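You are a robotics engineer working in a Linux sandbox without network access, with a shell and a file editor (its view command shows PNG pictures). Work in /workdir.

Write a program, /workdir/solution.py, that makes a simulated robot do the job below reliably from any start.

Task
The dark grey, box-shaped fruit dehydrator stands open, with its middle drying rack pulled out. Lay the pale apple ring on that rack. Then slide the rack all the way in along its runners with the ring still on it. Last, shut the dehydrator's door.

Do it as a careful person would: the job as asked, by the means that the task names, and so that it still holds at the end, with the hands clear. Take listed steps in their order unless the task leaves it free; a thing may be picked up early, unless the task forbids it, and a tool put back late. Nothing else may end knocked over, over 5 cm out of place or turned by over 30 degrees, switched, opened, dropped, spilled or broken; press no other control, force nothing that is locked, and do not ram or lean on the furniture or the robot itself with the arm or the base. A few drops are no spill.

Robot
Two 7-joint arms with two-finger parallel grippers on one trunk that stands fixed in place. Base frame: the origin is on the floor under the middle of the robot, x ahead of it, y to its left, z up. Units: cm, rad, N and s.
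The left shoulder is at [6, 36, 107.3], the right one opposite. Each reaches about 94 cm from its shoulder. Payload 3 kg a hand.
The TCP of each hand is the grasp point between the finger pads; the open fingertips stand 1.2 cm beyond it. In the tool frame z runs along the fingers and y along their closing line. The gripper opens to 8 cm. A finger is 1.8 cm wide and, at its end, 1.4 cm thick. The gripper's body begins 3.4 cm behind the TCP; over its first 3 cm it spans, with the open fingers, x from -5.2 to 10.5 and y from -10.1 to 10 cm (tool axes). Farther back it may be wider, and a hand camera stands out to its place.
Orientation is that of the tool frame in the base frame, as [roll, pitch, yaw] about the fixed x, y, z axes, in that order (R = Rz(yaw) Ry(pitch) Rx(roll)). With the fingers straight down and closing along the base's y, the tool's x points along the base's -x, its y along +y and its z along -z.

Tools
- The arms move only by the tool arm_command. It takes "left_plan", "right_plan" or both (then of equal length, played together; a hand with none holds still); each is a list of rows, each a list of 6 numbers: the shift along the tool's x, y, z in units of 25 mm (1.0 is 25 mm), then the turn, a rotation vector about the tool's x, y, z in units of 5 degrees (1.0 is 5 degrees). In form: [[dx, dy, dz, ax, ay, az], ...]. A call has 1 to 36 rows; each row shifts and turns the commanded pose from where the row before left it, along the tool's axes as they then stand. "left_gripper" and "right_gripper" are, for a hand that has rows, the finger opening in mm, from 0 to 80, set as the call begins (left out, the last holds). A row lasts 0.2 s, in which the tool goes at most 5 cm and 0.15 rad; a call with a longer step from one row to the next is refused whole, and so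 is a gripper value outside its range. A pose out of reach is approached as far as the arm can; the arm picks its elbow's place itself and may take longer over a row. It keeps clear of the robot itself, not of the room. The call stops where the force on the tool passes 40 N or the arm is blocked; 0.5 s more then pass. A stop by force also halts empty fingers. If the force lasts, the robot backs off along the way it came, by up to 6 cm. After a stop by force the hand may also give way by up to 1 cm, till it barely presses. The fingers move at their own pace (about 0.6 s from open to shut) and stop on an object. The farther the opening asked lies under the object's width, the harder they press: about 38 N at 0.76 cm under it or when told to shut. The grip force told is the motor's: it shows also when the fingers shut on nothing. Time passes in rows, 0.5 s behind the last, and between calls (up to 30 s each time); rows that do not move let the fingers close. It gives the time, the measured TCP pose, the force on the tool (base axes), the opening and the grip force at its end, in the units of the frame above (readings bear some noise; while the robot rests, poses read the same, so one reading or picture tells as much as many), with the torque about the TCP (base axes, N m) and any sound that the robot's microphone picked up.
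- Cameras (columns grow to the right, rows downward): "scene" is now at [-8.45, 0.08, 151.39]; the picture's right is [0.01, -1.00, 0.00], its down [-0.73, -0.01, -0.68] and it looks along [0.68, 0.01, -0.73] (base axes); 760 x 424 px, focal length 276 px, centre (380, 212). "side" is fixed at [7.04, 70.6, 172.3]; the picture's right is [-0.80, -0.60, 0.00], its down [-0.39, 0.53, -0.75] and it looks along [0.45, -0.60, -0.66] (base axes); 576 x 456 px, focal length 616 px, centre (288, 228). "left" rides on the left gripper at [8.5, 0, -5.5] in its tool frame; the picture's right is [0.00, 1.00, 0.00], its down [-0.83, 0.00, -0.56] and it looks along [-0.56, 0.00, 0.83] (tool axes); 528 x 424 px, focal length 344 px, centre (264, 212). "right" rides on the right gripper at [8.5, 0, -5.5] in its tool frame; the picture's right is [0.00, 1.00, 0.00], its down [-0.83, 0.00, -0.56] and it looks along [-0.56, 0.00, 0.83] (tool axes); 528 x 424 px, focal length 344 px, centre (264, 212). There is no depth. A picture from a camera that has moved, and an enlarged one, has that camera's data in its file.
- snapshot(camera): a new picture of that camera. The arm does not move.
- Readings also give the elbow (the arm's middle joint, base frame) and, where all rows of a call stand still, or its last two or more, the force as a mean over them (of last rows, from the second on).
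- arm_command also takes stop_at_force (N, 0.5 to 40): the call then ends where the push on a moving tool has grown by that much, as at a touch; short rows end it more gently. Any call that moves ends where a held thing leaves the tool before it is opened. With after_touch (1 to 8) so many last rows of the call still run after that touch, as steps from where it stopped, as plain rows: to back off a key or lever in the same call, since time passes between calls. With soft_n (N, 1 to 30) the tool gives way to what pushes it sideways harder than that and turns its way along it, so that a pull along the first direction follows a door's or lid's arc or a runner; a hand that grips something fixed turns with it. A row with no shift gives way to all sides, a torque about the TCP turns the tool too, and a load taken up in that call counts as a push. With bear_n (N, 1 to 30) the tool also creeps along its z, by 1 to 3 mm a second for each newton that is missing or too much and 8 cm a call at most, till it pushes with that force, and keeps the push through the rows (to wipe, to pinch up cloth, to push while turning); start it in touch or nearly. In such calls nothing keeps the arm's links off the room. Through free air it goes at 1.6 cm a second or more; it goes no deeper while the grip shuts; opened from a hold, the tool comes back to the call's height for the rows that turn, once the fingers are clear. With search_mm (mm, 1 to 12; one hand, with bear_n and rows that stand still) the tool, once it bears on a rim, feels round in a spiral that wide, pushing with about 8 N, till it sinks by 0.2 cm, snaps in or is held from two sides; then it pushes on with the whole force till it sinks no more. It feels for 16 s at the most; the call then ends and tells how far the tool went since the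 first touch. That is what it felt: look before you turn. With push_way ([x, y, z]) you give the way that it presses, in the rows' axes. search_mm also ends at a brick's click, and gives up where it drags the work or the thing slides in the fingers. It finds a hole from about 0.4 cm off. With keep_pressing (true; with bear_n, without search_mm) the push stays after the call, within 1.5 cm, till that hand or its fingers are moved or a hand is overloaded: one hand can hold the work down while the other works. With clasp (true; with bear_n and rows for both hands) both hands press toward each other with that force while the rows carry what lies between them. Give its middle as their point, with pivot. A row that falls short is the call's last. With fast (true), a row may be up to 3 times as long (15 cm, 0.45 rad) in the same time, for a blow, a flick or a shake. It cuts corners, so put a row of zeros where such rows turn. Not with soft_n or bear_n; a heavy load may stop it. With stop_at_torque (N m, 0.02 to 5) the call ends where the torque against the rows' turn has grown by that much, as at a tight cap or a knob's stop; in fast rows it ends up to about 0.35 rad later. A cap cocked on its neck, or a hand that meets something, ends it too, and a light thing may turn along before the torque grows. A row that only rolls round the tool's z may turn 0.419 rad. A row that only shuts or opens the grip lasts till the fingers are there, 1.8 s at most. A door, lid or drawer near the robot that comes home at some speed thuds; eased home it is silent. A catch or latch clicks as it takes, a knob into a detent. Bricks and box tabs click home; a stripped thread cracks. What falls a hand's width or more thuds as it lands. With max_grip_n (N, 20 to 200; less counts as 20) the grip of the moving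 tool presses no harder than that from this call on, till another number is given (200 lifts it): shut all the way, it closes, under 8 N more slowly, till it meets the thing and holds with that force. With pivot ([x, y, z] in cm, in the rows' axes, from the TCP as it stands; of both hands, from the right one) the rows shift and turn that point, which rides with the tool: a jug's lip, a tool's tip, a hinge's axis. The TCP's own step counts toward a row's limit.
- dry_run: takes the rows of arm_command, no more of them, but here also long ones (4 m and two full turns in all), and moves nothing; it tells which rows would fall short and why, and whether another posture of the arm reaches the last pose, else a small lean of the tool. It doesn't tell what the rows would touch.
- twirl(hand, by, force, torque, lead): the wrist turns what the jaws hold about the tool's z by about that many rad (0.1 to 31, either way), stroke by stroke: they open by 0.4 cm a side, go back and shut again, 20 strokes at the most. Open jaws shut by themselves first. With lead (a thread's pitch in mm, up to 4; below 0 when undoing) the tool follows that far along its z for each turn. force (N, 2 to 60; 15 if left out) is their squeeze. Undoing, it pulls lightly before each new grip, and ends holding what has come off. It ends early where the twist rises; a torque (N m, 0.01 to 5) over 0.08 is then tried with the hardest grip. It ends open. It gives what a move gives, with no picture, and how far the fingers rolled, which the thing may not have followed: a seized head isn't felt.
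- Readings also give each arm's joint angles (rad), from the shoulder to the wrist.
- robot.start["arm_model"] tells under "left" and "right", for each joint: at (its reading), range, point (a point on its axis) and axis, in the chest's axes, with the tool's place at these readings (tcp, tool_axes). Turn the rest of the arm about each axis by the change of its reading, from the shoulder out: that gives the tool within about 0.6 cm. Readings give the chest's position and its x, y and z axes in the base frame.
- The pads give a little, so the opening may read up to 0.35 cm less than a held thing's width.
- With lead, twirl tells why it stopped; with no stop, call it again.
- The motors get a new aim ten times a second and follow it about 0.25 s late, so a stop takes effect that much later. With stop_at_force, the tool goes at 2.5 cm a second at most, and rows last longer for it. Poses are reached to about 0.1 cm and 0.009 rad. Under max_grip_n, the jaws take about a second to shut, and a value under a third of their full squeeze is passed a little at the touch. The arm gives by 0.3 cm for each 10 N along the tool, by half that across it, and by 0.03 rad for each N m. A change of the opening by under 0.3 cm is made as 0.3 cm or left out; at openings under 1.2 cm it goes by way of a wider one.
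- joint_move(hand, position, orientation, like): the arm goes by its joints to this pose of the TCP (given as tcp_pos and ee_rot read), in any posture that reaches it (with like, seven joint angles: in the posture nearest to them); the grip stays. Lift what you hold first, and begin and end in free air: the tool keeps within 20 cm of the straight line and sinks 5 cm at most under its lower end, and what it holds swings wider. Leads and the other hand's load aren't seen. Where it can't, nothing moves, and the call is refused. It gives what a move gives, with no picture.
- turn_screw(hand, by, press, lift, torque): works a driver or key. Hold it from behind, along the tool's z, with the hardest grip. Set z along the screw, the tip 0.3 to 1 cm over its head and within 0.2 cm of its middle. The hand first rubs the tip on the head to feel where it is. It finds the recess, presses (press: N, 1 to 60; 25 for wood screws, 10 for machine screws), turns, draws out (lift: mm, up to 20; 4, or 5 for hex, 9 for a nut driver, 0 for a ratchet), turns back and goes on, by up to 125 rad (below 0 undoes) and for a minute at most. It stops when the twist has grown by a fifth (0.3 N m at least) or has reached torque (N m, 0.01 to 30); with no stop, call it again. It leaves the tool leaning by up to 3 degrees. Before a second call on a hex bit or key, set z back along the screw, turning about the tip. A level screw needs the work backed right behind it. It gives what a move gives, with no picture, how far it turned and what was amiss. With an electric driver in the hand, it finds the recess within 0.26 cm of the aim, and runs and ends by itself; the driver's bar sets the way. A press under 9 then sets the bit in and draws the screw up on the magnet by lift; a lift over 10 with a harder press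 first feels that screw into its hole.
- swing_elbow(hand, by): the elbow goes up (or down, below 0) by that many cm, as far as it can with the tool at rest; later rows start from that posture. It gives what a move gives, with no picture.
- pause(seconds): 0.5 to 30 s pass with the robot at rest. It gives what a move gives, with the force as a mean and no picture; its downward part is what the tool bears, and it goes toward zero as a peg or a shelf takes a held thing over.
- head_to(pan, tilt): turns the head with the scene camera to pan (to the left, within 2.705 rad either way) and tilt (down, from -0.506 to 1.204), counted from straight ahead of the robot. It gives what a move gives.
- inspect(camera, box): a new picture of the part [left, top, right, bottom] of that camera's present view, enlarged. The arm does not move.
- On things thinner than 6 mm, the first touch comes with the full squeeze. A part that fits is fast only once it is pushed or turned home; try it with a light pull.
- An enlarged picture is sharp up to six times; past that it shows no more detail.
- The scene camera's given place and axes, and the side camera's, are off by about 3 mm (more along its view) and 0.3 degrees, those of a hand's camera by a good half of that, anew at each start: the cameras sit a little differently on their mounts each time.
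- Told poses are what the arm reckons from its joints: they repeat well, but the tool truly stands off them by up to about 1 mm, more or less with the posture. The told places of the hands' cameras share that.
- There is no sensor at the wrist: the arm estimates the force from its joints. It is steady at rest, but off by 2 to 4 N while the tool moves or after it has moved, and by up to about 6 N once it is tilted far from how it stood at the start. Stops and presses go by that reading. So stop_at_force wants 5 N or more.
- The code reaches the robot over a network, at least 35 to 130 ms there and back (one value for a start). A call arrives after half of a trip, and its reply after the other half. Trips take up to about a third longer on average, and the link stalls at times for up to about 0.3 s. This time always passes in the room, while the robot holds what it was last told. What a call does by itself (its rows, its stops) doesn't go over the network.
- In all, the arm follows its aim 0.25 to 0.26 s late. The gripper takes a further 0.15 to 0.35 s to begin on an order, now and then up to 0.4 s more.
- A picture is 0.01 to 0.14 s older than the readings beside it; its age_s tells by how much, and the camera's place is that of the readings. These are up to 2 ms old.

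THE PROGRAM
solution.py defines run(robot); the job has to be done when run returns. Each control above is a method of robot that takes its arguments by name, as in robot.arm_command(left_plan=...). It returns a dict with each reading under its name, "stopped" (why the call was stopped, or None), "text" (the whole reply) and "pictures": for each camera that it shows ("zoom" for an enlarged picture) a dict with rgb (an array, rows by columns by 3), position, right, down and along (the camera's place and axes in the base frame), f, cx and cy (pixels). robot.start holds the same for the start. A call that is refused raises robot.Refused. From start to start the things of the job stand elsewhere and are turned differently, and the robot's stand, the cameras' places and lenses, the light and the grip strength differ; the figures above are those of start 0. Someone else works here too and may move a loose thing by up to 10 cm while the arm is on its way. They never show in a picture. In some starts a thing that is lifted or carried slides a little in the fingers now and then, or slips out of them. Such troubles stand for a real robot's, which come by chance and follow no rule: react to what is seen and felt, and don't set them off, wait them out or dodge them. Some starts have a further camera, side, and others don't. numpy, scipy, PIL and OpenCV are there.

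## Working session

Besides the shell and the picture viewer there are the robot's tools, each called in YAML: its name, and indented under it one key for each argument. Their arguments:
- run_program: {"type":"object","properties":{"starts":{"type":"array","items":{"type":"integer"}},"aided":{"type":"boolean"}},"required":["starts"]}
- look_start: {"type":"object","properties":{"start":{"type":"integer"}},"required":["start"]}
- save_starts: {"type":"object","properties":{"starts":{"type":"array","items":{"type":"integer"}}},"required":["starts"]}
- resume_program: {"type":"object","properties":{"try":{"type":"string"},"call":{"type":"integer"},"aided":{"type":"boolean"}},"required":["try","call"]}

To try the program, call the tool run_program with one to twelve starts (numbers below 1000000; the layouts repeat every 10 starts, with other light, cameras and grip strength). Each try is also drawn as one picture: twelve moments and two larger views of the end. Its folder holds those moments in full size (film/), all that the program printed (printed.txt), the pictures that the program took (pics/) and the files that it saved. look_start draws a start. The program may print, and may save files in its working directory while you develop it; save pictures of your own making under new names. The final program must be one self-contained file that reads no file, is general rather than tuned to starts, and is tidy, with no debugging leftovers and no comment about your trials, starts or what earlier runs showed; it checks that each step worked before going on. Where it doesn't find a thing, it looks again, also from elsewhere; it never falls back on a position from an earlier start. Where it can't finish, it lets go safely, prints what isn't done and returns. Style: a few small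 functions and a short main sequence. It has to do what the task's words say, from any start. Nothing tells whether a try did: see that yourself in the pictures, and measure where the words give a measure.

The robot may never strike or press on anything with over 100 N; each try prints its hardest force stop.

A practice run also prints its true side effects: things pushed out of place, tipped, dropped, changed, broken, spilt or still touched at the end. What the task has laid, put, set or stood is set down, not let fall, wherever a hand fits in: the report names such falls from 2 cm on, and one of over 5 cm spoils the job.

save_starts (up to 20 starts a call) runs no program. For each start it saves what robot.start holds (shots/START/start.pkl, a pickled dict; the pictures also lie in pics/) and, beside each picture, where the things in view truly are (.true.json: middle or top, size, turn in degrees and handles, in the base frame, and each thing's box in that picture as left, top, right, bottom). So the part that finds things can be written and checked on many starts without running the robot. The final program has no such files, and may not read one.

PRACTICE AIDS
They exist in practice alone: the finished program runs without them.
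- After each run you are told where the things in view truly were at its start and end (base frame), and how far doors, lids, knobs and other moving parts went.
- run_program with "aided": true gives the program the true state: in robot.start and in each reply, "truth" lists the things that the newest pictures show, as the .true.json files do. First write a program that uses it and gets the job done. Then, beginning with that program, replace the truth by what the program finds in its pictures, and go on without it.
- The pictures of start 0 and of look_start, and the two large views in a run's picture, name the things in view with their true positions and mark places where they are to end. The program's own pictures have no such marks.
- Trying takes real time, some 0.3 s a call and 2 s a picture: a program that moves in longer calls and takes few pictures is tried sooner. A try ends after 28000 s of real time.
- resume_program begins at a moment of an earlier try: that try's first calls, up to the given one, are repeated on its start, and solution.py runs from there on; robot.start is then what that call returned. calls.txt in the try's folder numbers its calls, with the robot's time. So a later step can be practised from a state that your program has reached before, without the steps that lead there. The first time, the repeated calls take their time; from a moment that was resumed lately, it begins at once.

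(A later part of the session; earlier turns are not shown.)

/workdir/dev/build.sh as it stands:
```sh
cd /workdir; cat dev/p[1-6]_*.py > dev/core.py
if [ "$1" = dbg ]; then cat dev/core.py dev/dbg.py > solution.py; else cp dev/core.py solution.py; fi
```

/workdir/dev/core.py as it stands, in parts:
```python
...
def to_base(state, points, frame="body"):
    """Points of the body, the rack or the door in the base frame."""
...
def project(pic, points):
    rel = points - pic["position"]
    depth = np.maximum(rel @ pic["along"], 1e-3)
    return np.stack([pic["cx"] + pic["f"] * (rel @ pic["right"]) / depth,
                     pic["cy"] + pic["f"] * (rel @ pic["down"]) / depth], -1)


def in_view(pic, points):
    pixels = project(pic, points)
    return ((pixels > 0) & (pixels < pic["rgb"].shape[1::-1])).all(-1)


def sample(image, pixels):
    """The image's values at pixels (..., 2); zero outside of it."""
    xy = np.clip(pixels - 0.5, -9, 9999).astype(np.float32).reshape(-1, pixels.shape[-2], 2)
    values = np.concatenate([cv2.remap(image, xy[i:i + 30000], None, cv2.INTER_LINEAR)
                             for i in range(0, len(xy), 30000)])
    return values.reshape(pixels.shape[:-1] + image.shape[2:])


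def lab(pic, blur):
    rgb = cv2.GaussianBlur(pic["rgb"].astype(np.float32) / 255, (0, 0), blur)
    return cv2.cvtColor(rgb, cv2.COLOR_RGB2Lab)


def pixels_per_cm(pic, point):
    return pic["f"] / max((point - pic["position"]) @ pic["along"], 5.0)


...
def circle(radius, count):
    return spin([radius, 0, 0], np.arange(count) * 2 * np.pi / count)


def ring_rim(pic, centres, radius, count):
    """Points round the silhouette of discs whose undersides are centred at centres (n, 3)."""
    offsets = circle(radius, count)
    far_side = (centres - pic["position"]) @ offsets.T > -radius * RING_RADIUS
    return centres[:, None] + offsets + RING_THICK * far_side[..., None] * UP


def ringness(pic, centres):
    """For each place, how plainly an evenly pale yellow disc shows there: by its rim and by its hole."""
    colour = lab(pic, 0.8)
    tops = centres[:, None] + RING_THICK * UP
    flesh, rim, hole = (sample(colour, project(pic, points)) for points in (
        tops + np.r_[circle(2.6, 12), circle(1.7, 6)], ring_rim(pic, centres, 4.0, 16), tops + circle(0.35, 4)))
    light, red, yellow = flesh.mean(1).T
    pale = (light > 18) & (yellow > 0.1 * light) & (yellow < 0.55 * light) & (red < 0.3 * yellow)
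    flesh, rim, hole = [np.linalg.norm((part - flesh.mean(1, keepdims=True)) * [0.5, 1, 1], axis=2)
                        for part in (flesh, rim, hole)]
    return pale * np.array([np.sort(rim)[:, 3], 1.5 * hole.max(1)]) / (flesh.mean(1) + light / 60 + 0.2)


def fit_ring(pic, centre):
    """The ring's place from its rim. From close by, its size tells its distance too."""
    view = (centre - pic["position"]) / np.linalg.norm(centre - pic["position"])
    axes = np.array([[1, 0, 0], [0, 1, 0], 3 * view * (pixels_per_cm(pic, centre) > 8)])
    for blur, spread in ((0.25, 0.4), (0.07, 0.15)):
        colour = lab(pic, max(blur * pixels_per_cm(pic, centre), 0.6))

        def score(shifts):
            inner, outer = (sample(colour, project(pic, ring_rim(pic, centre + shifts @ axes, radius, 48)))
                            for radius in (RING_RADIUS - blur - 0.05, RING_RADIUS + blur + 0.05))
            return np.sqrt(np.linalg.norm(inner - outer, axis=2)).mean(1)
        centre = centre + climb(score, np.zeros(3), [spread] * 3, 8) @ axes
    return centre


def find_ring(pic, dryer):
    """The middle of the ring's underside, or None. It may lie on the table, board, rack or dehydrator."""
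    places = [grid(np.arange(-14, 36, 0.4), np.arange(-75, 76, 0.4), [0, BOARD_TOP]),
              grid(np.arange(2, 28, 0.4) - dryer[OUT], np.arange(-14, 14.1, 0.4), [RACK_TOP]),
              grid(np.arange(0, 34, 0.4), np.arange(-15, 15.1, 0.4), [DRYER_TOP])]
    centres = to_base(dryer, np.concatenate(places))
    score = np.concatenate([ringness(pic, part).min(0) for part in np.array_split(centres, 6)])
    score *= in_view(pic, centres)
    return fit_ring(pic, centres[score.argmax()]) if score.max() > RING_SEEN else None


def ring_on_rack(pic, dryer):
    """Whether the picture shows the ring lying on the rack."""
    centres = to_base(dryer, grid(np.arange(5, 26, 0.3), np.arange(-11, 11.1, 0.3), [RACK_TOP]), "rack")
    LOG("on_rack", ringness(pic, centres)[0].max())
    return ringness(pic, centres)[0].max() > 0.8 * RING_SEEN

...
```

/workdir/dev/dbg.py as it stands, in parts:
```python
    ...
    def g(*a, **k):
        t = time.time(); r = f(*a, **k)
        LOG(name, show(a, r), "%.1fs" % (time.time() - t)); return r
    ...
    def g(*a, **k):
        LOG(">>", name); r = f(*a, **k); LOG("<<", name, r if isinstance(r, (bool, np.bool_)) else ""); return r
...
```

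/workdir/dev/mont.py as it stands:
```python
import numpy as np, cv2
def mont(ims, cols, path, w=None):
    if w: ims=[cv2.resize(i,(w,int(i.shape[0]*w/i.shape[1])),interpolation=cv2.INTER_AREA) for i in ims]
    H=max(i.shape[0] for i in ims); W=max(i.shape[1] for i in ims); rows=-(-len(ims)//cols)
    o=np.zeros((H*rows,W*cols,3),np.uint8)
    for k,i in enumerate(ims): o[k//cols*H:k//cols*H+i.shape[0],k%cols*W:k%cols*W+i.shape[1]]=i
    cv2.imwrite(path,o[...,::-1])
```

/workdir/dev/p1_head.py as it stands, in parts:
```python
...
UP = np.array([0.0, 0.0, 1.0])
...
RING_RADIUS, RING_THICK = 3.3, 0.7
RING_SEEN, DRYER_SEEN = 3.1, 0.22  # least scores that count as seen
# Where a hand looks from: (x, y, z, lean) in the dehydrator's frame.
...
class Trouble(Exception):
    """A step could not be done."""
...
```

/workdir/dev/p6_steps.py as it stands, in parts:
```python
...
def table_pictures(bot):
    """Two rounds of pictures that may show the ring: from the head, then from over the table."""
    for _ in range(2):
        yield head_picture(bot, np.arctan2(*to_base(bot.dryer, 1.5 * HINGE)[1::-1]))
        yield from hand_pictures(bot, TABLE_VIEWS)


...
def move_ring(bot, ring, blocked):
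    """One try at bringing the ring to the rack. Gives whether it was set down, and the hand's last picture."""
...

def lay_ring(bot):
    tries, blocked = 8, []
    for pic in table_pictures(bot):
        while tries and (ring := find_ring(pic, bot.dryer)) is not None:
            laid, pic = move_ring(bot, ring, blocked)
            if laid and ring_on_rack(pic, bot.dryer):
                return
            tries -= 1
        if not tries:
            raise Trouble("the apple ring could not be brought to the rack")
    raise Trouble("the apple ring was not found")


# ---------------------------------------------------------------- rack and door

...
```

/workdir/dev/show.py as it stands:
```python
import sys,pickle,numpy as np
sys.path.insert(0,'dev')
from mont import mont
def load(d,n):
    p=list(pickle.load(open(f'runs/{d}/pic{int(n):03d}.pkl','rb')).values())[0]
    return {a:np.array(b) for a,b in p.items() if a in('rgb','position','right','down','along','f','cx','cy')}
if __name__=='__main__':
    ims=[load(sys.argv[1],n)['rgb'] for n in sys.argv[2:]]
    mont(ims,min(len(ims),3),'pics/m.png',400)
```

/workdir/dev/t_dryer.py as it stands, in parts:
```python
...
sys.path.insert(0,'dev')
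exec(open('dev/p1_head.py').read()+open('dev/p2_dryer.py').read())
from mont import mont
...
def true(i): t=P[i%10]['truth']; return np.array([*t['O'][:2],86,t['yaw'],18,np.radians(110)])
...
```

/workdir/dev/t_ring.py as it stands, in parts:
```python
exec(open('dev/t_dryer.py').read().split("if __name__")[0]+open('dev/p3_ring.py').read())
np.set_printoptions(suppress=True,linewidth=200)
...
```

```bash
cd /workdir && python3 - <<'EOF'
import pickle,numpy as np
np.set_printoptions(suppress=True,linewidth=220,precision=1)
res=pickle.load(open('/tmp/res.pkl','rb'))
print('weak true')
for n,ph,o in res:
    if ph!='in' and 1.7<o[0][0]<4.0: print(n,ph,o[0])
print('in')
for n,ph,o in res:
    if ph=='in': print(n,(o[0] if o[0][0]>o[1][0] else o[1]))
EOF
```

```text
weak true
009s12#24 table [ 3.9  3.9  6.9 63.6  0.5 23.9 35.1 10.1 21.4  9.6 57.   0. ]
009s12#40 rack [  2.6   2.6   9.3  99.5  -0.7   2.3  73.9   2.5  13.7 -10.2   0.8  10.4]
009s13#31 rack [  2.4   2.4   7.1  90.1  -5.4  15.5  61.    1.6  12.7 -10.8   2.4  10.4]
009s15#19 table [ 3.9  3.9  6.8 73.8  1.3 29.8 44.4 15.4 29.   3.6 31.   1.4]
009s15#47 rack [  3.    3.    7.8  98.9  -6.5  19.3  69.8   2.9  13.1 -10.2   3.2  10.4]
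009s15#50 rack [ 3.4  3.4  9.1 96.  -3.1 12.4 65.6  2.7 14.  -9.8  2.8 10.4]
009s16#31 rack [  3.2   3.2   7.9  91.6  -5.6  19.8  56.3   2.7  12.7 -10.5   0.4  10.4]
009s17#24 table [ 3.9  3.9  7.2 66.3  0.8 26.6 32.6 12.1 20.8  8.8 58.6  1.4]
009s17#40 rack [  2.7   2.7   7.1  99.1  -3.9  11.3  66.9   2.7  13.3 -10.2   0.   10.4]
009s18#31 rack [  2.5   2.5   8.8  99.   -3.5  10.3  68.5   1.9  13.6 -10.1   0.   10.4]
009s19#24 table [ 3.7  3.7  7.4 64.1  2.9 26.9 49.  18.2 30.6 16.  45.8  1.4]
009s19#38 table [ 3.8  3.8  8.7 59.8  2.8 25.4 47.5 17.6 29.5 15.2 45.4  1.4]
009s19#52 table [ 3.5  3.5  8.8 55.2  2.8 23.9 45.7 16.6 28.3 15.2 45.4  1.4]
009s19#66 table [ 3.8  3.8  8.2 58.2  2.6 25.1 47.1 17.6 30.  15.6 45.   1.4]
009s19#94 table [ 3.9  3.9  8.6 57.   2.8 24.7 46.9 18.1 30.  15.6 45.   1.4]
009s19#108 table [ 3.5  3.5  8.5 60.5  2.8 25.3 47.3 18.2 30.4 16.  45.4  1.4]
010s20#31 rack [  3.4   3.4   8.2  98.7  -4.6  15.1  67.4   3.7  13.8 -10.1   1.2  10.4]
010s21#31 rack [  3.7   3.7  10.5  99.1  -4.9  14.6  69.8   2.9  10.8 -10.1   3.2  10.4]
010s23#31 rack [  2.5   2.5   6.7  97.6  -6.    9.4  65.4   1.1   9.2 -10.7   0.4  10.4]
010s24#90 rack [ 4.   4.  10.1 92.8  0.9 24.1 66.1  9.2 20.2 -9.8  2.4 10.4]
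010s25#19 table [ 3.8  3.8  9.7 76.9  0.4 28.8 46.7 13.6 26.6  2.8 31.   1.4]
010s25#38 rack [  2.7   2.7  10.3  99.3  -1.1   3.3  73.2   1.8  11.9 -10.2   1.6  10.4]
010s25#49 rack [  2.1   2.1   6.7  97.9  -5.   12.8  66.9   1.2  11.1 -10.2   2.8  10.4]
010s25#50 rack [  1.8   1.8   6.6  99.   -2.7   8.   67.9   1.4  11.2 -10.2   2.8  10.4]
010s27#15 table [ 3.9  3.9  6.1 68.7  2.7 29.2 39.7 15.1 27.4  3.2 57.   1.4]
010s27#31 rack [ 3.1  3.1  8.2 99.  -2.5  7.4 64.8  1.8 12.1 -9.8 -0.8 10.4]
in
009s12#49 [ 3.5  3.5  6.9 54.9 -1.6 17.3 38.9  0.9  3.8  7.2  0.7 10.4]
009s13#40 [ 1.9  1.9  2.5 16.1  0.4  1.8 27.4  0.1  1.9 18.9  2.2 10.4]
009s13#43 [ 6.8  6.8  1.7 34.6 -0.7 13.6 17.8  0.3  2.7 13.5  6.7 10.4]
009s15#59 [ 4.1  4.1  7.8 55.1 -1.6 18.3 34.2  0.8  4.8  7.3  3.1 10.4]
009s16#40 [ 4.8  4.8 10.5 48.1 -2.1 15.1 32.1  0.9  4.3  7.2  0.7 10.4]
009s17#49 [ 3.8  3.8  6.7 55.3 -2.9 16.  35.7  0.2  2.6  7.2  0.1 10.4]
009s18#40 [ 4.7  4.7 13.5 53.4 -2.4 16.3 37.1  0.8  6.5  7.3  0.4 10.4]
010s20#40 [ 3.4  3.4  5.3 55.8 -1.8 15.9 39.4  1.1  2.9  7.3  1.  10.4]
010s22#40 [ 3.9  3.9  6.9 54.7 -1.  16.6 38.   1.2  3.6  7.5  0.1 10.4]
010s23#40 [ 3.1  3.1  6.8 42.7 -2.6 11.6 28.1 -0.1  0.7  7.1  0.7 10.4]
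010s24#99 [ 4.2  4.2  6.5 41.9  3.8 19.  27.2  4.3  8.4  7.5  1.9 10.4]
010s26#40 [ 3.3  3.3  5.9 44.  -1.5 13.4 28.5  0.6  2.7  7.8  2.5 10.4]
010s27#40 [ 4.   4.   7.3 49.2 -2.7 14.3 33.4  0.2  3.   7.2 -0.5 10.4]
010s28#40 [ 7.2  7.2 14.1 52.6 -2.4 16.2 38.8 -0.1  2.2  7.6 -7.7 10.4]
010s29#41 [ 3.6  3.6  8.7 50.9 -1.  16.3 33.8  1.2  4.5  7.2  3.1 10.4]
```

```bash
cd /workdir && cat > dev/t_ring4.py <<'EOF'
import pickle,sys,numpy as np
sys.path.insert(0,'dev'); import core as C
from multiprocessing import Pool
np.set_printoptions(suppress=True,linewidth=220,precision=1)
S=pickle.load(open('/tmp/ringset.pkl','rb')); R0=pickle.load(open('/tmp/res.pkl','rb'))
def feats(job):
    i,aug=job; name,pic,dryer,known,ph=S[i]; g=C.grid; rng=np.random.default_rng(i*7+aug)
    o=R0[i][2]; 
    if ph=='in': b=o[0] if o[0][0]>o[1][0] else o[1]; true=C.to_base(dryer,b[9:]) if b[0]>2.5 else None
    else: true=C.to_base(dryer,o[0][9:]) if o[0][0]>1.7 else None
    if aug:
        gain=[0,1.5,.5,1][aug]*np.exp(rng.uniform(-.2,.2,3)); pic=dict(pic,rgb=(255*((pic['rgb']/255)**2.2*gain).clip(0,1)**(1/2.2)+rng.normal(0,1.5*(aug==2),pic['rgb'].shape)).clip(0,255).astype(np.uint8))
    if ph=='in': c=C.to_base(dryer,g(np.arange(5,26,.3),np.arange(-11,11.1,.3),[10.4]),'rack')
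    else: c=C.to_base(dryer,np.concatenate([g(np.arange(-14,36,.4),np.arange(-75,76,.4),[0,1.4]),g(np.arange(2,28,.4)-dryer[4],np.arange(-14,14.1,.4),[10.4]),g(np.arange(0,34,.4),np.arange(-15,15.1,.4),[31])]))
    c=c[C.in_view(pic,c)]; col=C.lab(pic,.8); tops=c[:,None]+.7*C.UP
    F,R,H=(C.sample(col,C.project(pic,p)) for p in (tops+np.r_[C.circle(2.6,12),C.circle(1.7,6)],C.ring_rim(pic,c,4.0,16),tops+C.circle(.35,4)))
    m=F.mean(1,keepdims=True); f,r,h=[np.linalg.norm((p-m)*[.5,1,1],axis=2) for p in (F,R,H)]
    den=f.mean(1)+m[:,0,0]/60+.2; pre=np.sort(r)[:,6]/den*(m[:,0,0]>np.median(R[...,0],1)-3)
    px=C.project(pic,c); near=np.zeros(len(c),bool)
    for k in list(known)+([true] if true is not None else []): near|=np.linalg.norm(px-C.project(pic,k[None])[0],axis=1)<3.5*C.pixels_per_cm(pic,k)
    tr=np.zeros(len(c),bool) if true is None else np.linalg.norm(px-C.project(pic,true[None])[0],axis=1)<1.0*C.pixels_per_cm(pic,true)
    pre2=np.minimum(pre,h.max(1)/den*1.5)
    fi=np.unique(np.r_[np.argsort(-pre*~near)[:300],np.argsort(-pre2*~near)[:300]]); fi=fi[~near[fi]]; ti=np.nonzero(tr)[0]
    onrack=np.abs(c[:,2]-dryer[2]-10.4)<.1
    return name,aug,ph,(F[ti],R[ti],H[ti],onrack[ti]),(F[fi],R[fi],H[fi],onrack[fi])
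if __name__=='__main__':
    pickle.dump(Pool(2).map(feats,[(i,a) for i in range(len(S)) for a in range(4)],8),open('/tmp/f4.pkl','wb'))
EOF
time OMP_NUM_THREADS=1 python3 dev/t_ring4.py
cat > dev/t_ring5.py <<'EOF'
import pickle,numpy as np
np.set_printoptions(suppress=True,linewidth=220,precision=2)
D=pickle.load(open('/tmp/f4.pkl','rb'))
def ev(fn,label,show=0):
    T=[];Fa=[];Ti=[];Fi=[]
    for n,a,ph,t,f in D:
        for x,A,B in ((t,T,Ti),(f,Fa,Fi)):
            if not len(x[0]): continue
            rim,hole=fn(*x[:3])
            if ph!='in': A.append((float(np.minimum(rim,hole).max()),n,a))
            if x[3].any() and (ph!='table' or A is Fa): B.append((float(rim[x[3]].max()),n,a))
    t,f,ti,fi=[np.array([x[0] for x in z]) for z in (T,Fa,Ti,Fi)]
    print(label,'find T',np.percentile(t,[0,.5,2,10]),'F',np.percentile(f,[99,99.8,100]),'miss %d'%(t<f.max()*1.1).sum(),'| rack T',np.percentile(ti,[0,2,10]),'F',np.percentile(fi,[99,100]),'miss %d'%(ti<fi.max()*1.1).sum())
    if show:
        r=lambda z:[(round(a,1),b,c) for a,b,c in z]
        print(r(sorted(T)[:show]));print(r(sorted(Fa)[-show:]));print(r(sorted(Ti)[:show]));print(r(sorted(Fi)[-show:]))
def signed(w,q,k=1.5,nz=60,fl=.2,un=None):
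    w=np.array(w,np.float32)
    def fn(F,R,H):
        m=F.mean(1,keepdims=True); L=m[:,0,0]
        u=np.abs((F-m)@w).mean(1) if un is None else np.linalg.norm((F-m)*un,axis=2).mean(1)
        den=u+L/nz+fl
        return np.sort((m-R)@w)[:,q]/den,k*((m-H)@w).max(1)/den
    return fn
if __name__=='__main__':
    for w in ([.5,0,0],[.5,-.5,0],[.5,-.5,.2],[.5,-.5,.4],[.5,-1,.3]):
        for q in (3,5):
            ev(signed(w,q),f'{w} {q}')
EOF
python3 dev/t_ring5.py
```

```text
[0.5, 0, 0] 3 find T [0.42 1.47 2.07 3.91] F [1.77 1.94 1.96] miss 28 | rack T [0.42 1.21 1.77] F [1.48 2.42] miss 54
[0.5, 0, 0] 5 find T [1.93 2.29 2.46 4.22] F [2.2  3.03 3.07] miss 46 | rack T [1.8  1.93 2.61] F [3.92 4.43] miss 82
[0.5, -0.5, 0] 3 find T [-0.03  0.58  3.45  4.84] F [1.84 3.27 3.34] miss 22 | rack T [-0.35  0.33  1.76] F [1.78 2.37] miss 41
[0.5, -0.5, 0] 5 find T [0.87 2.62 4.32 5.35] F [2.28 3.58 3.64] miss 13 | rack T [0.87 1.91 2.65] F [3.95 4.32] miss 79
[0.5, -0.5, 0.2] 3 find T [-0.35  0.16  2.39  4.43] F [1.89 2.74 2.84] miss 31 | rack T [-0.77 -0.12  2.15] F [1.59 2.29] miss 31
[0.5, -0.5, 0.2] 5 find T [-0.35  0.92  3.5   4.82] F [2.46 3.06 3.13] miss 17 | rack T [-0.35  1.16  2.87] F [3.9  4.35] miss 84
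[0.5, -0.5, 0.4] 3 find T [-0.18  0.19  0.87  3.81] F [1.94 2.29 2.43] miss 42 | rack T [-0.76 -0.01  1.6 ] F [1.44 2.26] miss 34
[0.5, -0.5, 0.4] 5 find T [-0.17  0.35  1.94  4.25] F [2.48 2.95 3.23] miss 57 | rack T [-0.39  0.28  2.64] F [3.9  4.38] miss 84
[0.5, -1, 0.3] 3 find T [-0.21  0.23  2.01  5.31] F [1.94 3.62 3.71] miss 48 | rack T [-0.81 -0.06  2.08] F [1.95 2.36] miss 36
[0.5, -1, 0.3] 5 find T [-0.05  0.4   3.06  5.66] F [2.57 3.95 4.12] miss 49 | rack T [-0.45  0.26  2.9 ] F [3.74 4.7 ] miss 90
real	1m55.229s
user	3m36.167s
sys	0m8.926s
```

```bash
cd /workdir && cat > /tmp/e.py <<'EOF'
import sys; sys.path.insert(0,'dev')
from t_ring5 import *
ev(signed([.5,-.3,.1],3),'a',10)
ev(signed([.5,-.3,.1],4),'a')
ev(signed([.5,-.3,.1],3,un=np.array([.5,1,0],np.float32)),'b')
ev(signed([.5,-.3,.1],3,un=np.array([.5,.5,.2],np.float32)),'b')
ev(signed([.5,-.3,.1],4,un=np.array([.5,.5,.2],np.float32)),'b')
ev(signed([.5,-.3,.1],3,nz=200,fl=1),'c')
ev(signed([.5,-.3,.1],3,nz=200,fl=.5),'c')
ev(signed([.5,-.3,.1],3,nz=1000,fl=1.5),'c')
EOF
python3 /tmp/e.py
```

```text
a find T [-0.04  0.34  2.81  4.36] F [1.89 2.6  2.66] miss 24 | rack T [-0.36  0.02  2.06] F [1.44 2.32] miss 37
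[(-0.0, '010s25#49', 1), (0.0, '010s25#59', 3), (0.0, '010s25#50', 1), (0.1, '010s20#31', 1), (0.1, '009s12#40', 1), (0.5, '010s25#59', 1), (0.8, '010s22#31', 1), (1.6, '009s18#31', 1), (1.6, '009s19#9', 1), (1.9, '010s25#59', 2)]
[(1.9, '010s25#17', 1), (1.9, '010s25#17', 3), (1.9, '010s25#62', 2), (1.9, '010s25#62', 0), (1.9, '010s25#62', 3), (1.9, '010s25#62', 1), (2.5, '009s19#15', 2), (2.6, '009s19#15', 1), (2.6, '009s19#15', 0), (2.7, '009s19#15', 3)]
[(-0.4, '010s25#50', 1), (-0.3, '009s12#40', 1), (-0.1, '010s25#49', 1), (-0.1, '010s25#59', 3), (0.0, '010s20#31', 1), (0.5, '010s25#59', 1), (0.8, '010s22#31', 1), (1.4, '010s20#40', 3), (1.4, '010s20#40', 0), (1.4, '010s20#40', 1)]
[(1.3, '009s15#30', 0), (1.4, '009s18#28', 3), (1.4, '010s28#9', 1), (1.4, '010s21#31', 2), (1.4, '009s18#9', 3), (1.5, '010s21#31', 1), (2.2, '010s25#15', 2), (2.3, '010s25#15', 3), (2.3, '010s25#15', 0), (2.3, '010s25#15', 1)]
a find T [0.03 1.55 3.08 4.64] F [2.02 2.78 2.84] miss 20 | rack T [-0.24  1.3   2.62] F [3.87 4.14] miss 78
b find T [-0.03  0.32  2.5   3.62] F [1.7  1.9  1.97] miss 14 | rack T [-0.25  0.01  1.83] F [1.42 2.27] miss 36
b find T [-0.04  0.32  2.72  4.26] F [1.81 1.95 2.  ] miss 14 | rack T [-0.27  0.01  1.96] F [1.51 2.4 ] miss 37
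b find T [0.02 1.45 3.   4.6 ] F [1.96 2.11 2.19] miss 10 | rack T [-0.16  1.26  2.69] F [3.87 4.28] miss 93
c find T [-0.05  0.41  2.79  4.51] F [1.83 2.34 2.42] miss 15 | rack T [-0.39  0.02  1.95] F [1.57 2.37] miss 41
c find T [-0.07  0.59  3.4   5.61] F [2.07 2.71 2.74] miss 10 | rack T [-0.43  0.03  2.38] F [1.89 2.51] miss 28
c find T [-0.05  0.39  2.6   4.22] F [1.74 2.14 2.24] miss 15 | rack T [-0.38  0.02  1.78] F [1.51 2.32] miss 50
```

```bash
cd /workdir && cat > /tmp/e.py <<'EOF'
import sys; sys.path.insert(0,'dev')
from t_ring5 import *
def uns(w,un,q,gate,nz=60,fl=.2,k=1.5,g0=.08,clip=False):
    w=np.array(w,np.float32);un=np.array(un,np.float32)
    def fn(F,R,H):
        m=F.mean(1,keepdims=True); L=m[:,0,0]
        U=(F-m)*un
        if clip: U[...,1:]*=((100-L)/10).clip(0,1)[:,None,None]
        den=np.linalg.norm(U,axis=2).mean(1)+L/nz+fl
        ok=(np.median((m-R)@np.array(gate,np.float32),1)>g0*L)&(L>15)
        return ok*np.sort(np.linalg.norm((m-R)*w,axis=2))[:,q]/den,ok*k*np.linalg.norm((m-H)*w,axis=2).max(1)/den
    return fn
ev(uns([.5,1,1],[.5,1,1],3,[1,-1,0]),'0',8)
ev(uns([.5,1,1],[.5,1,1],3,[1,-1,0],clip=True),'clip',8)
for g0 in (.05,.12,.2): ev(uns([.5,1,1],[.5,1,1],3,[1,-1,0],clip=True,g0=g0),f'clip {g0}')
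ev(uns([.5,1,1],[.5,1,.3],3,[1,-1,0],g0=.12),'b.3')
ev(uns([.5,1,1],[.5,1,1],3,[1,-1,0],clip=True,g0=.12,nz=120,fl=.6),'nz')
ev(uns([.5,1,1],[.5,1,1],4,[1,-1,0],clip=True,g0=.12),'q4')
ev(uns([.7,1,1],[.5,1,1],3,[1,-1,0],clip=True,g0=.12),'w')
EOF
python3 /tmp/e.py; python3 dev/show.py 010_start25 15 59
```

```text
0 find T [1.59 2.09 2.54 3.92] F [2.28 2.41 2.6 ] miss 31 | rack T [1.59 2.06 2.57] F [2.2  2.39] miss 23
[(1.6, '010s25#50', 3), (1.6, '010s25#50', 2), (1.8, '010s25#50', 0), (1.9, '009s13#28', 1), (2.1, '010s23#31', 3), (2.1, '010s25#49', 0), (2.1, '009s13#31', 1), (2.1, '010s25#49', 3)]
[(2.3, 'ringfar3', 2), (2.3, '010s27#6', 2), (2.4, '010s20#31', 2), (2.4, '010s20#6', 0), (2.4, '010s25#6', 2), (2.4, '010s20#31', 0), (2.5, '010s25#6', 0), (2.6, '010s25#6', 3)]
[(1.6, '010s25#50', 3), (1.6, '010s25#50', 2), (1.8, '010s25#50', 0), (1.9, '009s13#28', 1), (2.1, '010s23#31', 3), (2.1, '010s25#49', 0), (2.1, '009s13#31', 1), (2.1, '010s25#49', 3)]
[(2.2, '009s12#37', 2), (2.2, '010s26#28', 0), (2.2, '010s25#15', 2), (2.2, '010s26#28', 1), (2.3, '010s25#15', 0), (2.3, '010s26#28', 3), (2.3, '010s25#15', 3), (2.4, '010s25#15', 1)]
clip find T [1.62 2.48 3.43 4.55] F [2.38 3.   3.69] miss 65 | rack T [1.62 2.41 3.41] F [2.28 2.61] miss 10
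[(1.6, '010s25#50', 2), (2.3, '010s23#31', 2), (2.3, '009s18#31', 2), (2.4, '010s25#49', 2), (2.4, '010s25#59', 1), (2.5, '009s17#40', 2), (2.5, '009s13#31', 0), (2.7, '010s25#38', 2)]
[(2.4, '010s25#6', 1), (2.5, '010s25#6', 0), (2.6, '010s25#6', 3), (2.6, '010s25#50', 1), (3.0, '009s15#47', 1), (3.0, '009s12#40', 1), (3.6, '010s25#49', 1), (3.7, '009s13#28', 1)]
[(1.6, '010s25#50', 2), (2.3, '010s23#31', 2), (2.3, '009s18#31', 2), (2.4, '010s25#49', 2), (2.4, '010s25#59', 1), (2.5, '009s17#40', 2), (2.5, '009s13#31', 0), (2.7, '010s25#38', 2)]
[(2.2, '010s25#15', 2), (2.2, '010s26#28', 1), (2.3, '010s25#15', 0), (2.3, '010s26#28', 3), (2.3, '010s25#15', 3), (2.4, '010s25#15', 1), (2.4, '010s21#31', 1), (2.6, '010s25#50', 1)]
clip 0.05 find T [1.62 2.48 3.43 4.55] F [2.41 3.89 5.1 ] miss 209 | rack T [1.62 2.41 3.41] F [2.28 3.44] miss 40
clip 0.12 find T [0.   2.33 3.35 4.48] F [2.31 2.96 3.69] miss 68 | rack T [0.   2.24 3.34] F [2.28 2.61] miss 13
clip 0.2 find T [0.   0.   3.31 4.44] F [2.2  2.4  2.64] miss 16 | rack T [0.   0.   3.12] F [2.19 2.41] miss 12
b.3 find T [0.   2.69 3.73 4.71] F [2.67 2.87 3.05] miss 11 | rack T [0.   2.63 3.7 ] F [2.33 2.47] miss 6
nz find T [0.   2.46 3.44 4.71] F [2.26 3.68 4.45] miss 101 | rack T [0.   2.36 3.29] F [2.34 2.82] miss 16
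q4 find T [0.   2.51 3.54 4.67] F [2.78 3.45 5.02] miss 172 | rack T [0.   2.42 3.47] F [3.55 3.84] miss 52
w find T [0.   2.77 3.89 5.28] F [2.81 3.07 3.7 ] miss 32 | rack T [0.   2.4  3.93] F [2.98 3.18] miss 14
```

View /workdir/pics/m.png

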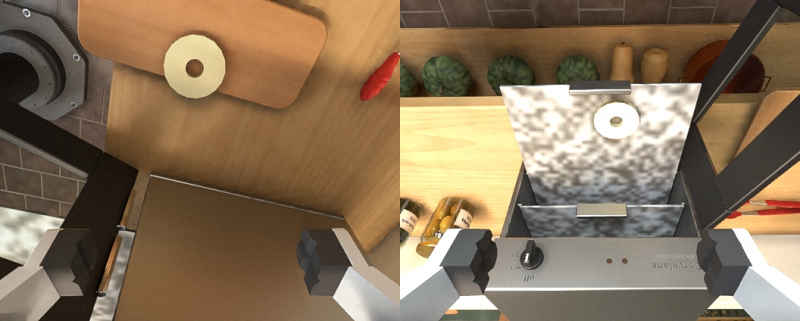

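```bash
cd /workdir && sed -i '/^ev(/d' /tmp/e.py && cat >> /tmp/e.py <<'EOF'
ev(uns([.5,1,1],[.5,1,.3],3,[1,-1,0],g0=.08),'b.3',8)
ev(uns([.5,1,1],[.5,1,.3],3,[1,-1,0],g0=.1,nz=100,fl=.5),'nz')
ev(uns([.5,1,1],[.5,1,.3],3,[1,-1,0],g0=.1,nz=100,fl=.8),'nz')
ev(uns([.5,1,1],[.7,1,.3],3,[1,-1,0],g0=.1,nz=100,fl=.5),'L.7')
ev(uns([.5,1,1],[.7,.7,.3],3,[1,-1,0],g0=.1,nz=100,fl=.5),'L.7')
ev(uns([.5,1,1],[1,1,.3],3,[1,-1,0],g0=.1,nz=100,fl=.5),'L1')
ev(uns([.5,1,1],[1,1,.3],3,[1,-1,0],g0=.1,nz=60,fl=.2),'L1')
ev(uns([.7,1,.7],[.7,1,.3],3,[1,-1,0],g0=.1,nz=100,fl=.5),'w')
ev(uns([.5,1,.5],[.5,1,.3],3,[1,-1,0],g0=.1,nz=100,fl=.5),'w.5')
ev(uns([.5,1,1],[.5,1,.3],3,[1,-1,0],g0=.1,k=1.),'k1')
ev(uns([.5,1,1],[.5,1,.3],3,[1,-1,0],g0=.1,k=.8),'k.8')
ev(uns([.5,1,1],[.5,1,.3],2,[1,-1,0],g0=.1,k=1.),'q2')
EOF
python3 /tmp/e.py
```

```text
clip 0.05 find T [1.62 2.48 3.43 4.55] F [2.41 3.89 5.1 ] miss 209 | rack T [1.62 2.41 3.41] F [2.28 3.44] miss 40
clip 0.12 find T [0.   2.33 3.35 4.48] F [2.31 2.96 3.69] miss 68 | rack T [0.   2.24 3.34] F [2.28 2.61] miss 13
clip 0.2 find T [0.   0.   3.31 4.44] F [2.2  2.4  2.64] miss 16 | rack T [0.   0.   3.12] F [2.19 2.41] miss 12
b.3 find T [2.41 2.95 3.76 4.73] F [2.71 2.92 3.05] miss 8 | rack T [2.41 2.98 3.73] F [2.33 2.47] miss 3
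[(2.4, '010s25#59', 1), (2.7, '010s25#50', 3), (2.7, '010s25#50', 2), (2.7, '009s15#19', 1), (2.9, '009s13#31', 1), (3.0, '010s25#50', 0), (3.2, '009s13#28', 1), (3.3, '010s23#31', 3)]
[(2.8, 'ringfar3', 3), (2.8, '010s24#6', 3), (2.8, '010s25#6', 2), (2.8, '010s25#6', 0), (2.9, '010s20#6', 1), (2.9, '010s20#6', 3), (3.0, '010s25#6', 3), (3.1, '010s20#6', 0)]
[(2.4, '010s25#59', 1), (2.7, '010s25#50', 3), (2.7, '010s25#50', 2), (2.9, '009s13#31', 1), (3.0, '010s25#50', 0), (3.2, '009s13#28', 1), (3.2, '010s23#40', 2), (3.2, '010s23#40', 3)]
[(2.3, '010s25#50', 1), (2.3, '010s26#28', 0), (2.3, '010s25#15', 0), (2.4, '010s26#28', 1), (2.4, '010s25#15', 3), (2.4, '010s26#28', 3), (2.4, 'ringabove5', 1), (2.5, '010s25#15', 1)]
nz find T [2.84 3.28 4.16 5.01] F [2.62 2.76 2.88] miss 4 | rack T [2.88 3.2  3.85] F [2.35 2.54] miss 0
nz find T [2.5  3.   3.71 4.61] F [2.46 2.58 2.65] miss 4 | rack T [2.5  2.92 3.55] F [2.22 2.46] miss 3
L.7 find T [2.63 3.1  3.55 4.52] F [2.31 2.45 2.5 ] miss 1 | rack T [2.51 2.82 3.27] F [1.85 2.16] miss 0
L.7 find T [3.   3.18 3.63 4.86] F [2.57 2.69 2.83] miss 3 | rack T [2.57 2.97 3.37] F [1.9  2.32] miss 0
L1 find T [2.32 2.55 2.84 3.98] F [2.06 2.18 2.33] miss 6 | rack T [1.93 2.27 2.6 ] F [1.44 1.85] miss 4
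L1 find T [2.26 2.49 2.77 3.75] F [2.08 2.17 2.33] miss 8 | rack T [1.96 2.24 2.58] F [1.45 1.76] miss 0
w find T [2.18 3.67 4.   5.15] F [2.39 2.85 3.12] miss 4 | rack T [2.18 2.54 3.36] F [2.35 2.57] miss 9
w.5 find T [1.64 2.96 3.58 4.65] F [2.33 2.43 2.73] miss 6 | rack T [1.64 2.38 2.95] F [2.14 2.38] miss 10
k1 find T [2.41 2.95 3.75 4.69] F [2.5  2.78 2.92] miss 8 | rack T [2.41 2.98 3.73] F [2.33 2.47] miss 3
k.8 find T [2.41 2.81 3.58 4.39] F [2.26 2.36 2.44] miss 4 | rack T [2.41 2.98 3.73] F [2.33 2.47] miss 3
q2 find T [1.9  2.64 3.57 4.39] F [2.28 2.42 2.71] miss 8 | rack T [1.9  2.64 3.51] F [2.1  2.29] miss 3
```

```bash
cd /workdir && sed -i '/^ev(/d; /^for g0/d' /tmp/e.py && cat >> /tmp/e.py <<'EOF'
ev(uns([.5,1,1],[.7,1,.3],3,[1,-1,0],g0=.1,nz=100,fl=.5,k=1),'k1',8)
ev(uns([.5,1,1],[.7,1,.3],3,[1,-1,0],g0=.1,nz=100,fl=.5,k=.8),'k.8',8)
ev(uns([.5,1,1],[.7,1,.2],3,[1,-1,0],g0=.1,nz=150,fl=.6,k=.8),'k.8')
ev(uns([.6,1,1],[.7,1,.3],3,[1,-1,0],g0=.1,nz=150,fl=.6,k=.8),'k.8')
EOF
python3 /tmp/e.py
```

```text
k1 find T [2.63 3.1  3.53 4.44] F [2.07 2.27 2.42] miss 1 | rack T [2.51 2.82 3.27] F [1.85 2.16] miss 0
[(2.6, '009s15#19', 1), (2.8, '010s25#50', 2), (2.9, '010s25#50', 3), (3.0, '010s25#59', 1), (3.0, '009s12#24', 2), (3.1, '010s27#15', 2), (3.2, '009s19#9', 2), (3.2, '009s13#31', 1)]
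[(2.1, '009s19#108', 1), (2.1, '010s24#6', 3), (2.1, '009s19#108', 0), (2.2, '010s21#31', 1), (2.2, '010s25#6', 2), (2.3, '009s13#28', 1), (2.3, '010s25#6', 0), (2.4, '010s25#6', 3)]
[(2.5, '010s23#40', 2), (2.6, '010s23#40', 3), (2.6, '010s23#40', 1), (2.6, '010s23#40', 0), (2.8, '010s25#50', 2), (2.9, '010s25#50', 3), (3.0, '010s20#40', 2), (3.0, '010s25#59', 1)]
[(1.8, '010s26#28', 1), (1.8, '010s26#28', 3), (1.8, 'ringabove5', 1), (1.9, '010s25#15', 3), (1.9, '010s25#49', 1), (2.0, '010s25#15', 1), (2.2, '010s21#31', 1), (2.2, '010s25#50', 1)]
k.8 find T [2.44 3.02 3.45 4.22] F [1.85 1.96 2.14] miss 0 | rack T [2.51 2.82 3.27] F [1.85 2.16] miss 0
[(2.4, '009s15#19', 1), (2.6, '009s19#9', 2), (2.8, '010s25#50', 2), (2.9, '010s25#50', 3), (3.0, '010s25#59', 1), (3.0, '009s12#24', 2), (3.1, '009s17#24', 2), (3.1, '010s27#15', 2)]
[(1.9, '010s25#6', 2), (1.9, '010s23#31', 1), (1.9, '010s25#6', 0), (1.9, '010s25#6', 3), (1.9, '010s25#49', 1), (2.0, '010s25#6', 1), (2.0, '010s21#31', 1), (2.1, '009s13#28', 1)]
[(2.5, '010s23#40', 2), (2.6, '010s23#40', 3), (2.6, '010s23#40', 1), (2.6, '010s23#40', 0), (2.8, '010s25#50', 2), (2.9, '010s25#50', 3), (3.0, '010s20#40', 2), (3.0, '010s25#59', 1)]
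[(1.8, '010s26#28', 1), (1.8, '010s26#28', 3), (1.8, 'ringabove5', 1), (1.9, '010s25#15', 3), (1.9, '010s25#49', 1), (2.0, '010s25#15', 1), (2.2, '010s21#31', 1), (2.2, '010s25#50', 1)]
k.8 find T [2.5  3.23 3.6  4.48] F [1.89 2.25 2.42] miss 1 | rack T [2.52 2.98 3.43] F [1.88 2.4 ] miss 4
k.8 find T [2.88 3.55 3.83 5.05] F [1.99 2.09 2.35] miss 0 | rack T [2.68 3.2  3.68] F [2.15 2.41] miss 0
```

```bash
cd /workdir && python3 - <<'EOF'
p='dev/p3_ring.py'; s=open(p).read()
a=s.index('def ringness'); b=s.index('def fit_ring')
s=s[:a]+'''def ringness(pic, centres):
    """For each place, how plainly an even disc, paler than its ground, shows there: by its rim and by its hole."""
    colour = lab(pic, 0.8)
    tops = centres[:, None] + RING_THICK * UP
    flesh, rim, hole = (sample(colour, project(pic, points)) for points in (
        tops + np.r_[circle(2.6, 12), circle(1.7, 6)], ring_rim(pic, centres, 4.0, 16), tops + circle(0.35, 4)))
    mean = flesh.mean(1, keepdims=True)
    light = mean[:, 0, 0]
    pale = (light > 15) & (np.median((mean - rim) @ [1, -1, 0], 1) > 0.1 * light) & in_view(pic, centres)
    uneven = np.linalg.norm((flesh - mean) * [0.7, 1, 0.3], axis=2).mean(1) + light / 100 + 0.5
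    rim, hole = (np.linalg.norm((part - mean) * [0.5, 1, 1], axis=2) for part in (rim, hole))
    return pale * np.array([np.sort(rim)[:, 3], 0.8 * hole.max(1)]) / uneven


'''+s[b:]
s=s.replace("    score *= in_view(pic, centres)\n","").replace("> 0.8 * RING_SEEN","> RING_SEEN")
open(p,'w').write(s)
p='dev/p1_head.py'; s=open(p).read()
s=s.replace("RING_SEEN, DRYER_SEEN = 3.1,","RING_SEEN, DRYER_SEEN = 2.3,")
open(p,'w').write(s)
p='dev/p6_steps.py'; s=open(p).read()
a=s.index('def lay_ring'); b=s.index('# ---------------------------------------------------------------- rack and door')
s=s[:a]+'''def lay_ring(bot):
    tries, blocked, laid = 8, [], False
    for pic in table_pictures(bot):
        while (ring := find_ring(pic, bot.dryer)) is not None:
            if laid and ring_on_rack(pic, bot.dryer):
                return
            if not tries:
                raise Trouble("the apple ring could not be brought to the rack")
            laid, pic = move_ring(bot, ring, blocked)
            tries -= 1
    raise Trouble("the apple ring was not found")


'''+s[b:]
open(p,'w').write(s)
EOF
sh dev/build.sh dbg; sed -n '/push_rack/,/<< push_rack/p' runs/010_start29/log.txt | cut -c1-170; grep -h -B3 -A3 joint runs/010_start2[0-8]/log.txt | grep -v scan | grep -E "option|joint" | cut -c1-150 | head -30
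```

```text
>> push_rack
   option right 0.12625328373684783 [ 0.   -0.33 -0.59  0.31]
  #32 t93 arm_c r 9 [ 32.05 -49.99 130.03] q [-0.14 -0.78 -0.2   2.15 -0.13  1.76 -0.32] F [ 0.8  3.1 -0.8] gap 8.0 gf 0.2 
   option left 24.514254121619043 [-0.39 -0.09  0.81  1.18]
   option right 22.67274835057743 [1.2  0.   0.76 1.07]
  #33 t100 joint r 0 [ 32.03 -50.08 130.04] q [ 0.71 -1.06 -0.54  2.11 -0.51  1.96  0.21] F [0.9 0.5 0.4] gap 8.0 gf 0.1 
   option left 29.73254303313021 [ 0.   -0.08  1.29  1.2 ]
   option right 1050.570279575392 [ 0.   -0.02  0.66  0.81]
  #34 t111 arm_c l 27 [ 52.87 -25.49 113.07] q [-1.21 -0.84  1.91  1.65 -0.7   0.44  1.67] F [-4.6  4.1 -1.7] gap 0.0 gf 23.0 
  #35 t113 arm_c l 8 [ 52.96 -25.49  97.3 ] q [-1.18 -1.28  1.85  1.71 -0.37  0.23  1.75] F [-3.1  4.7 -2. ] gap 0.0 gf 22.7 
  #36 t121 arm_c l 8 [ 72.61 -25.44  97.26] q [-1.89 -1.34  2.14  0.93 -0.24  0.38  1.4 ] F [-5.3  3.  -2.7] gap 0.0 gf 23.0 
  #37 t127 arm_c l 36 [ 73.87 -25.98  97.38] q [-1.98 -1.39  2.16  0.76 -0.21  0.43  1.36] F [-5.9  3.7 -1.9] gap 0.0 gf 23.0 stopped in row 25 (left hand): the force on 
  #38 t129 arm_c l 6 [ 65.94 -25.94  97.36] q [-1.63 -1.26  2.04  1.29 -0.24  0.28  1.47] F [-3.6  1.3 -2.9] gap 0.0 gf 23.2 
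<< push_rack True
   option right 0.3229440349978578 [ 0.07  0.03 -0.08 -0.03  0.02]
   option right 0.3204514634627999 [ 0.07  0.03 -0.08 -0.03  0.02]
   option right 0.3146397869843736 [ 0.07  0.03 -0.08 -0.03  0.02]
   option right 0.3288966379025178 [ 0.    0.52 -1.07  0.11]
   option left 22.64260255577708 [-0.38 -0.06  0.98  1.23]
   option right 22.555397992603115 [1.16 0.   0.79 1.07]
  #33 t98 joint r 0 [ 31.88 -50.03 129.95] q [ 0.7  -1.05 -0.54  2.11 -0.5   1.96  0.21] F [-0.8  1.   0.2] gap 8.0 gf 0.1 
   option left 1069.7807654505123 [0.   0.12 0.49 1.19]
   option right 1043.292331689737 [0.   0.05 0.47 0.72]
   option left 22.223574346737887 [-0.38 -0.11  0.99  1.2 ]
   option right 19.70042338912725 [0.48 0.   0.78 1.08]
  #34 t108 joint r 0 [ 31.86 -50.02 129.96] q [ 0.65 -1.03 -0.53  2.12 -0.48  1.94  0.18] F [-0.7  0.4 -0.7] gap 8.0 gf 0.1 
   option left 1069.8017507448096 [0.   0.12 0.49 1.19]
   option right 1070.5402026106067 [0.   0.28 0.87 1.  ]
   option right 0.38109054850069923 [ 0.05  0.02 -0.11  0.05  0.02]
   option right 0.3761217063813951 [ 0.06  0.03 -0.07  0.01  0.02]
   option right 0.37047846043913224 [ 0.03  0.05 -0.09  0.02  0.01]
   option right 0.3894888595661708 [ 0.    0.49 -1.14  0.21]
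   option right 0.3692373945811245 [ 0.03  0.05 -0.09  0.02  0.01]
   option right 0.37154682446393206 [ 0.03  0.05 -0.09  0.02  0.01]
   option right 0.3694551284558271 [ 0.09  0.02 -0.1  -0.02  0.02]
   option right 0.38600600254251927 [ 0.    0.48 -1.21  0.18]
   option right 0.32080698948126257 [ 0.08  0.01 -0.06 -0.02  0.01]
   option right 0.3127618355325668 [ 0.17  0.05 -0.06  0.02  0.02]
   option right 0.3435742538292248 [ 0.03  0.05 -0.09  0.02  0.01]
   option right 0.3298400698947321 [ 0.    0.45 -1.11  0.25]
   option left 98.00970857949459 [ 1.23  0.65  0.07 -0.21  7.62  0.36 -4.35 34.94  0.25]
   option right 3192.6391440257717 [  0.49   0.63   0.56  -1.35  10.43  -5.12 -11.58  33.82   0.88]
  #13 t45 joint l 0 [ 32.03  50.05 130.01] q [ 0.7  -1.06 -0.53  2.11 -0.51  1.96  0.21] F [-0.5  0.6 -0.6] gap 8.02 gf 0.0 
   option left 101.51669575561185 [ 0.   -1.28 -0.18 -0.29  7.76  2.47 -1.75 35.74  0.06]
```

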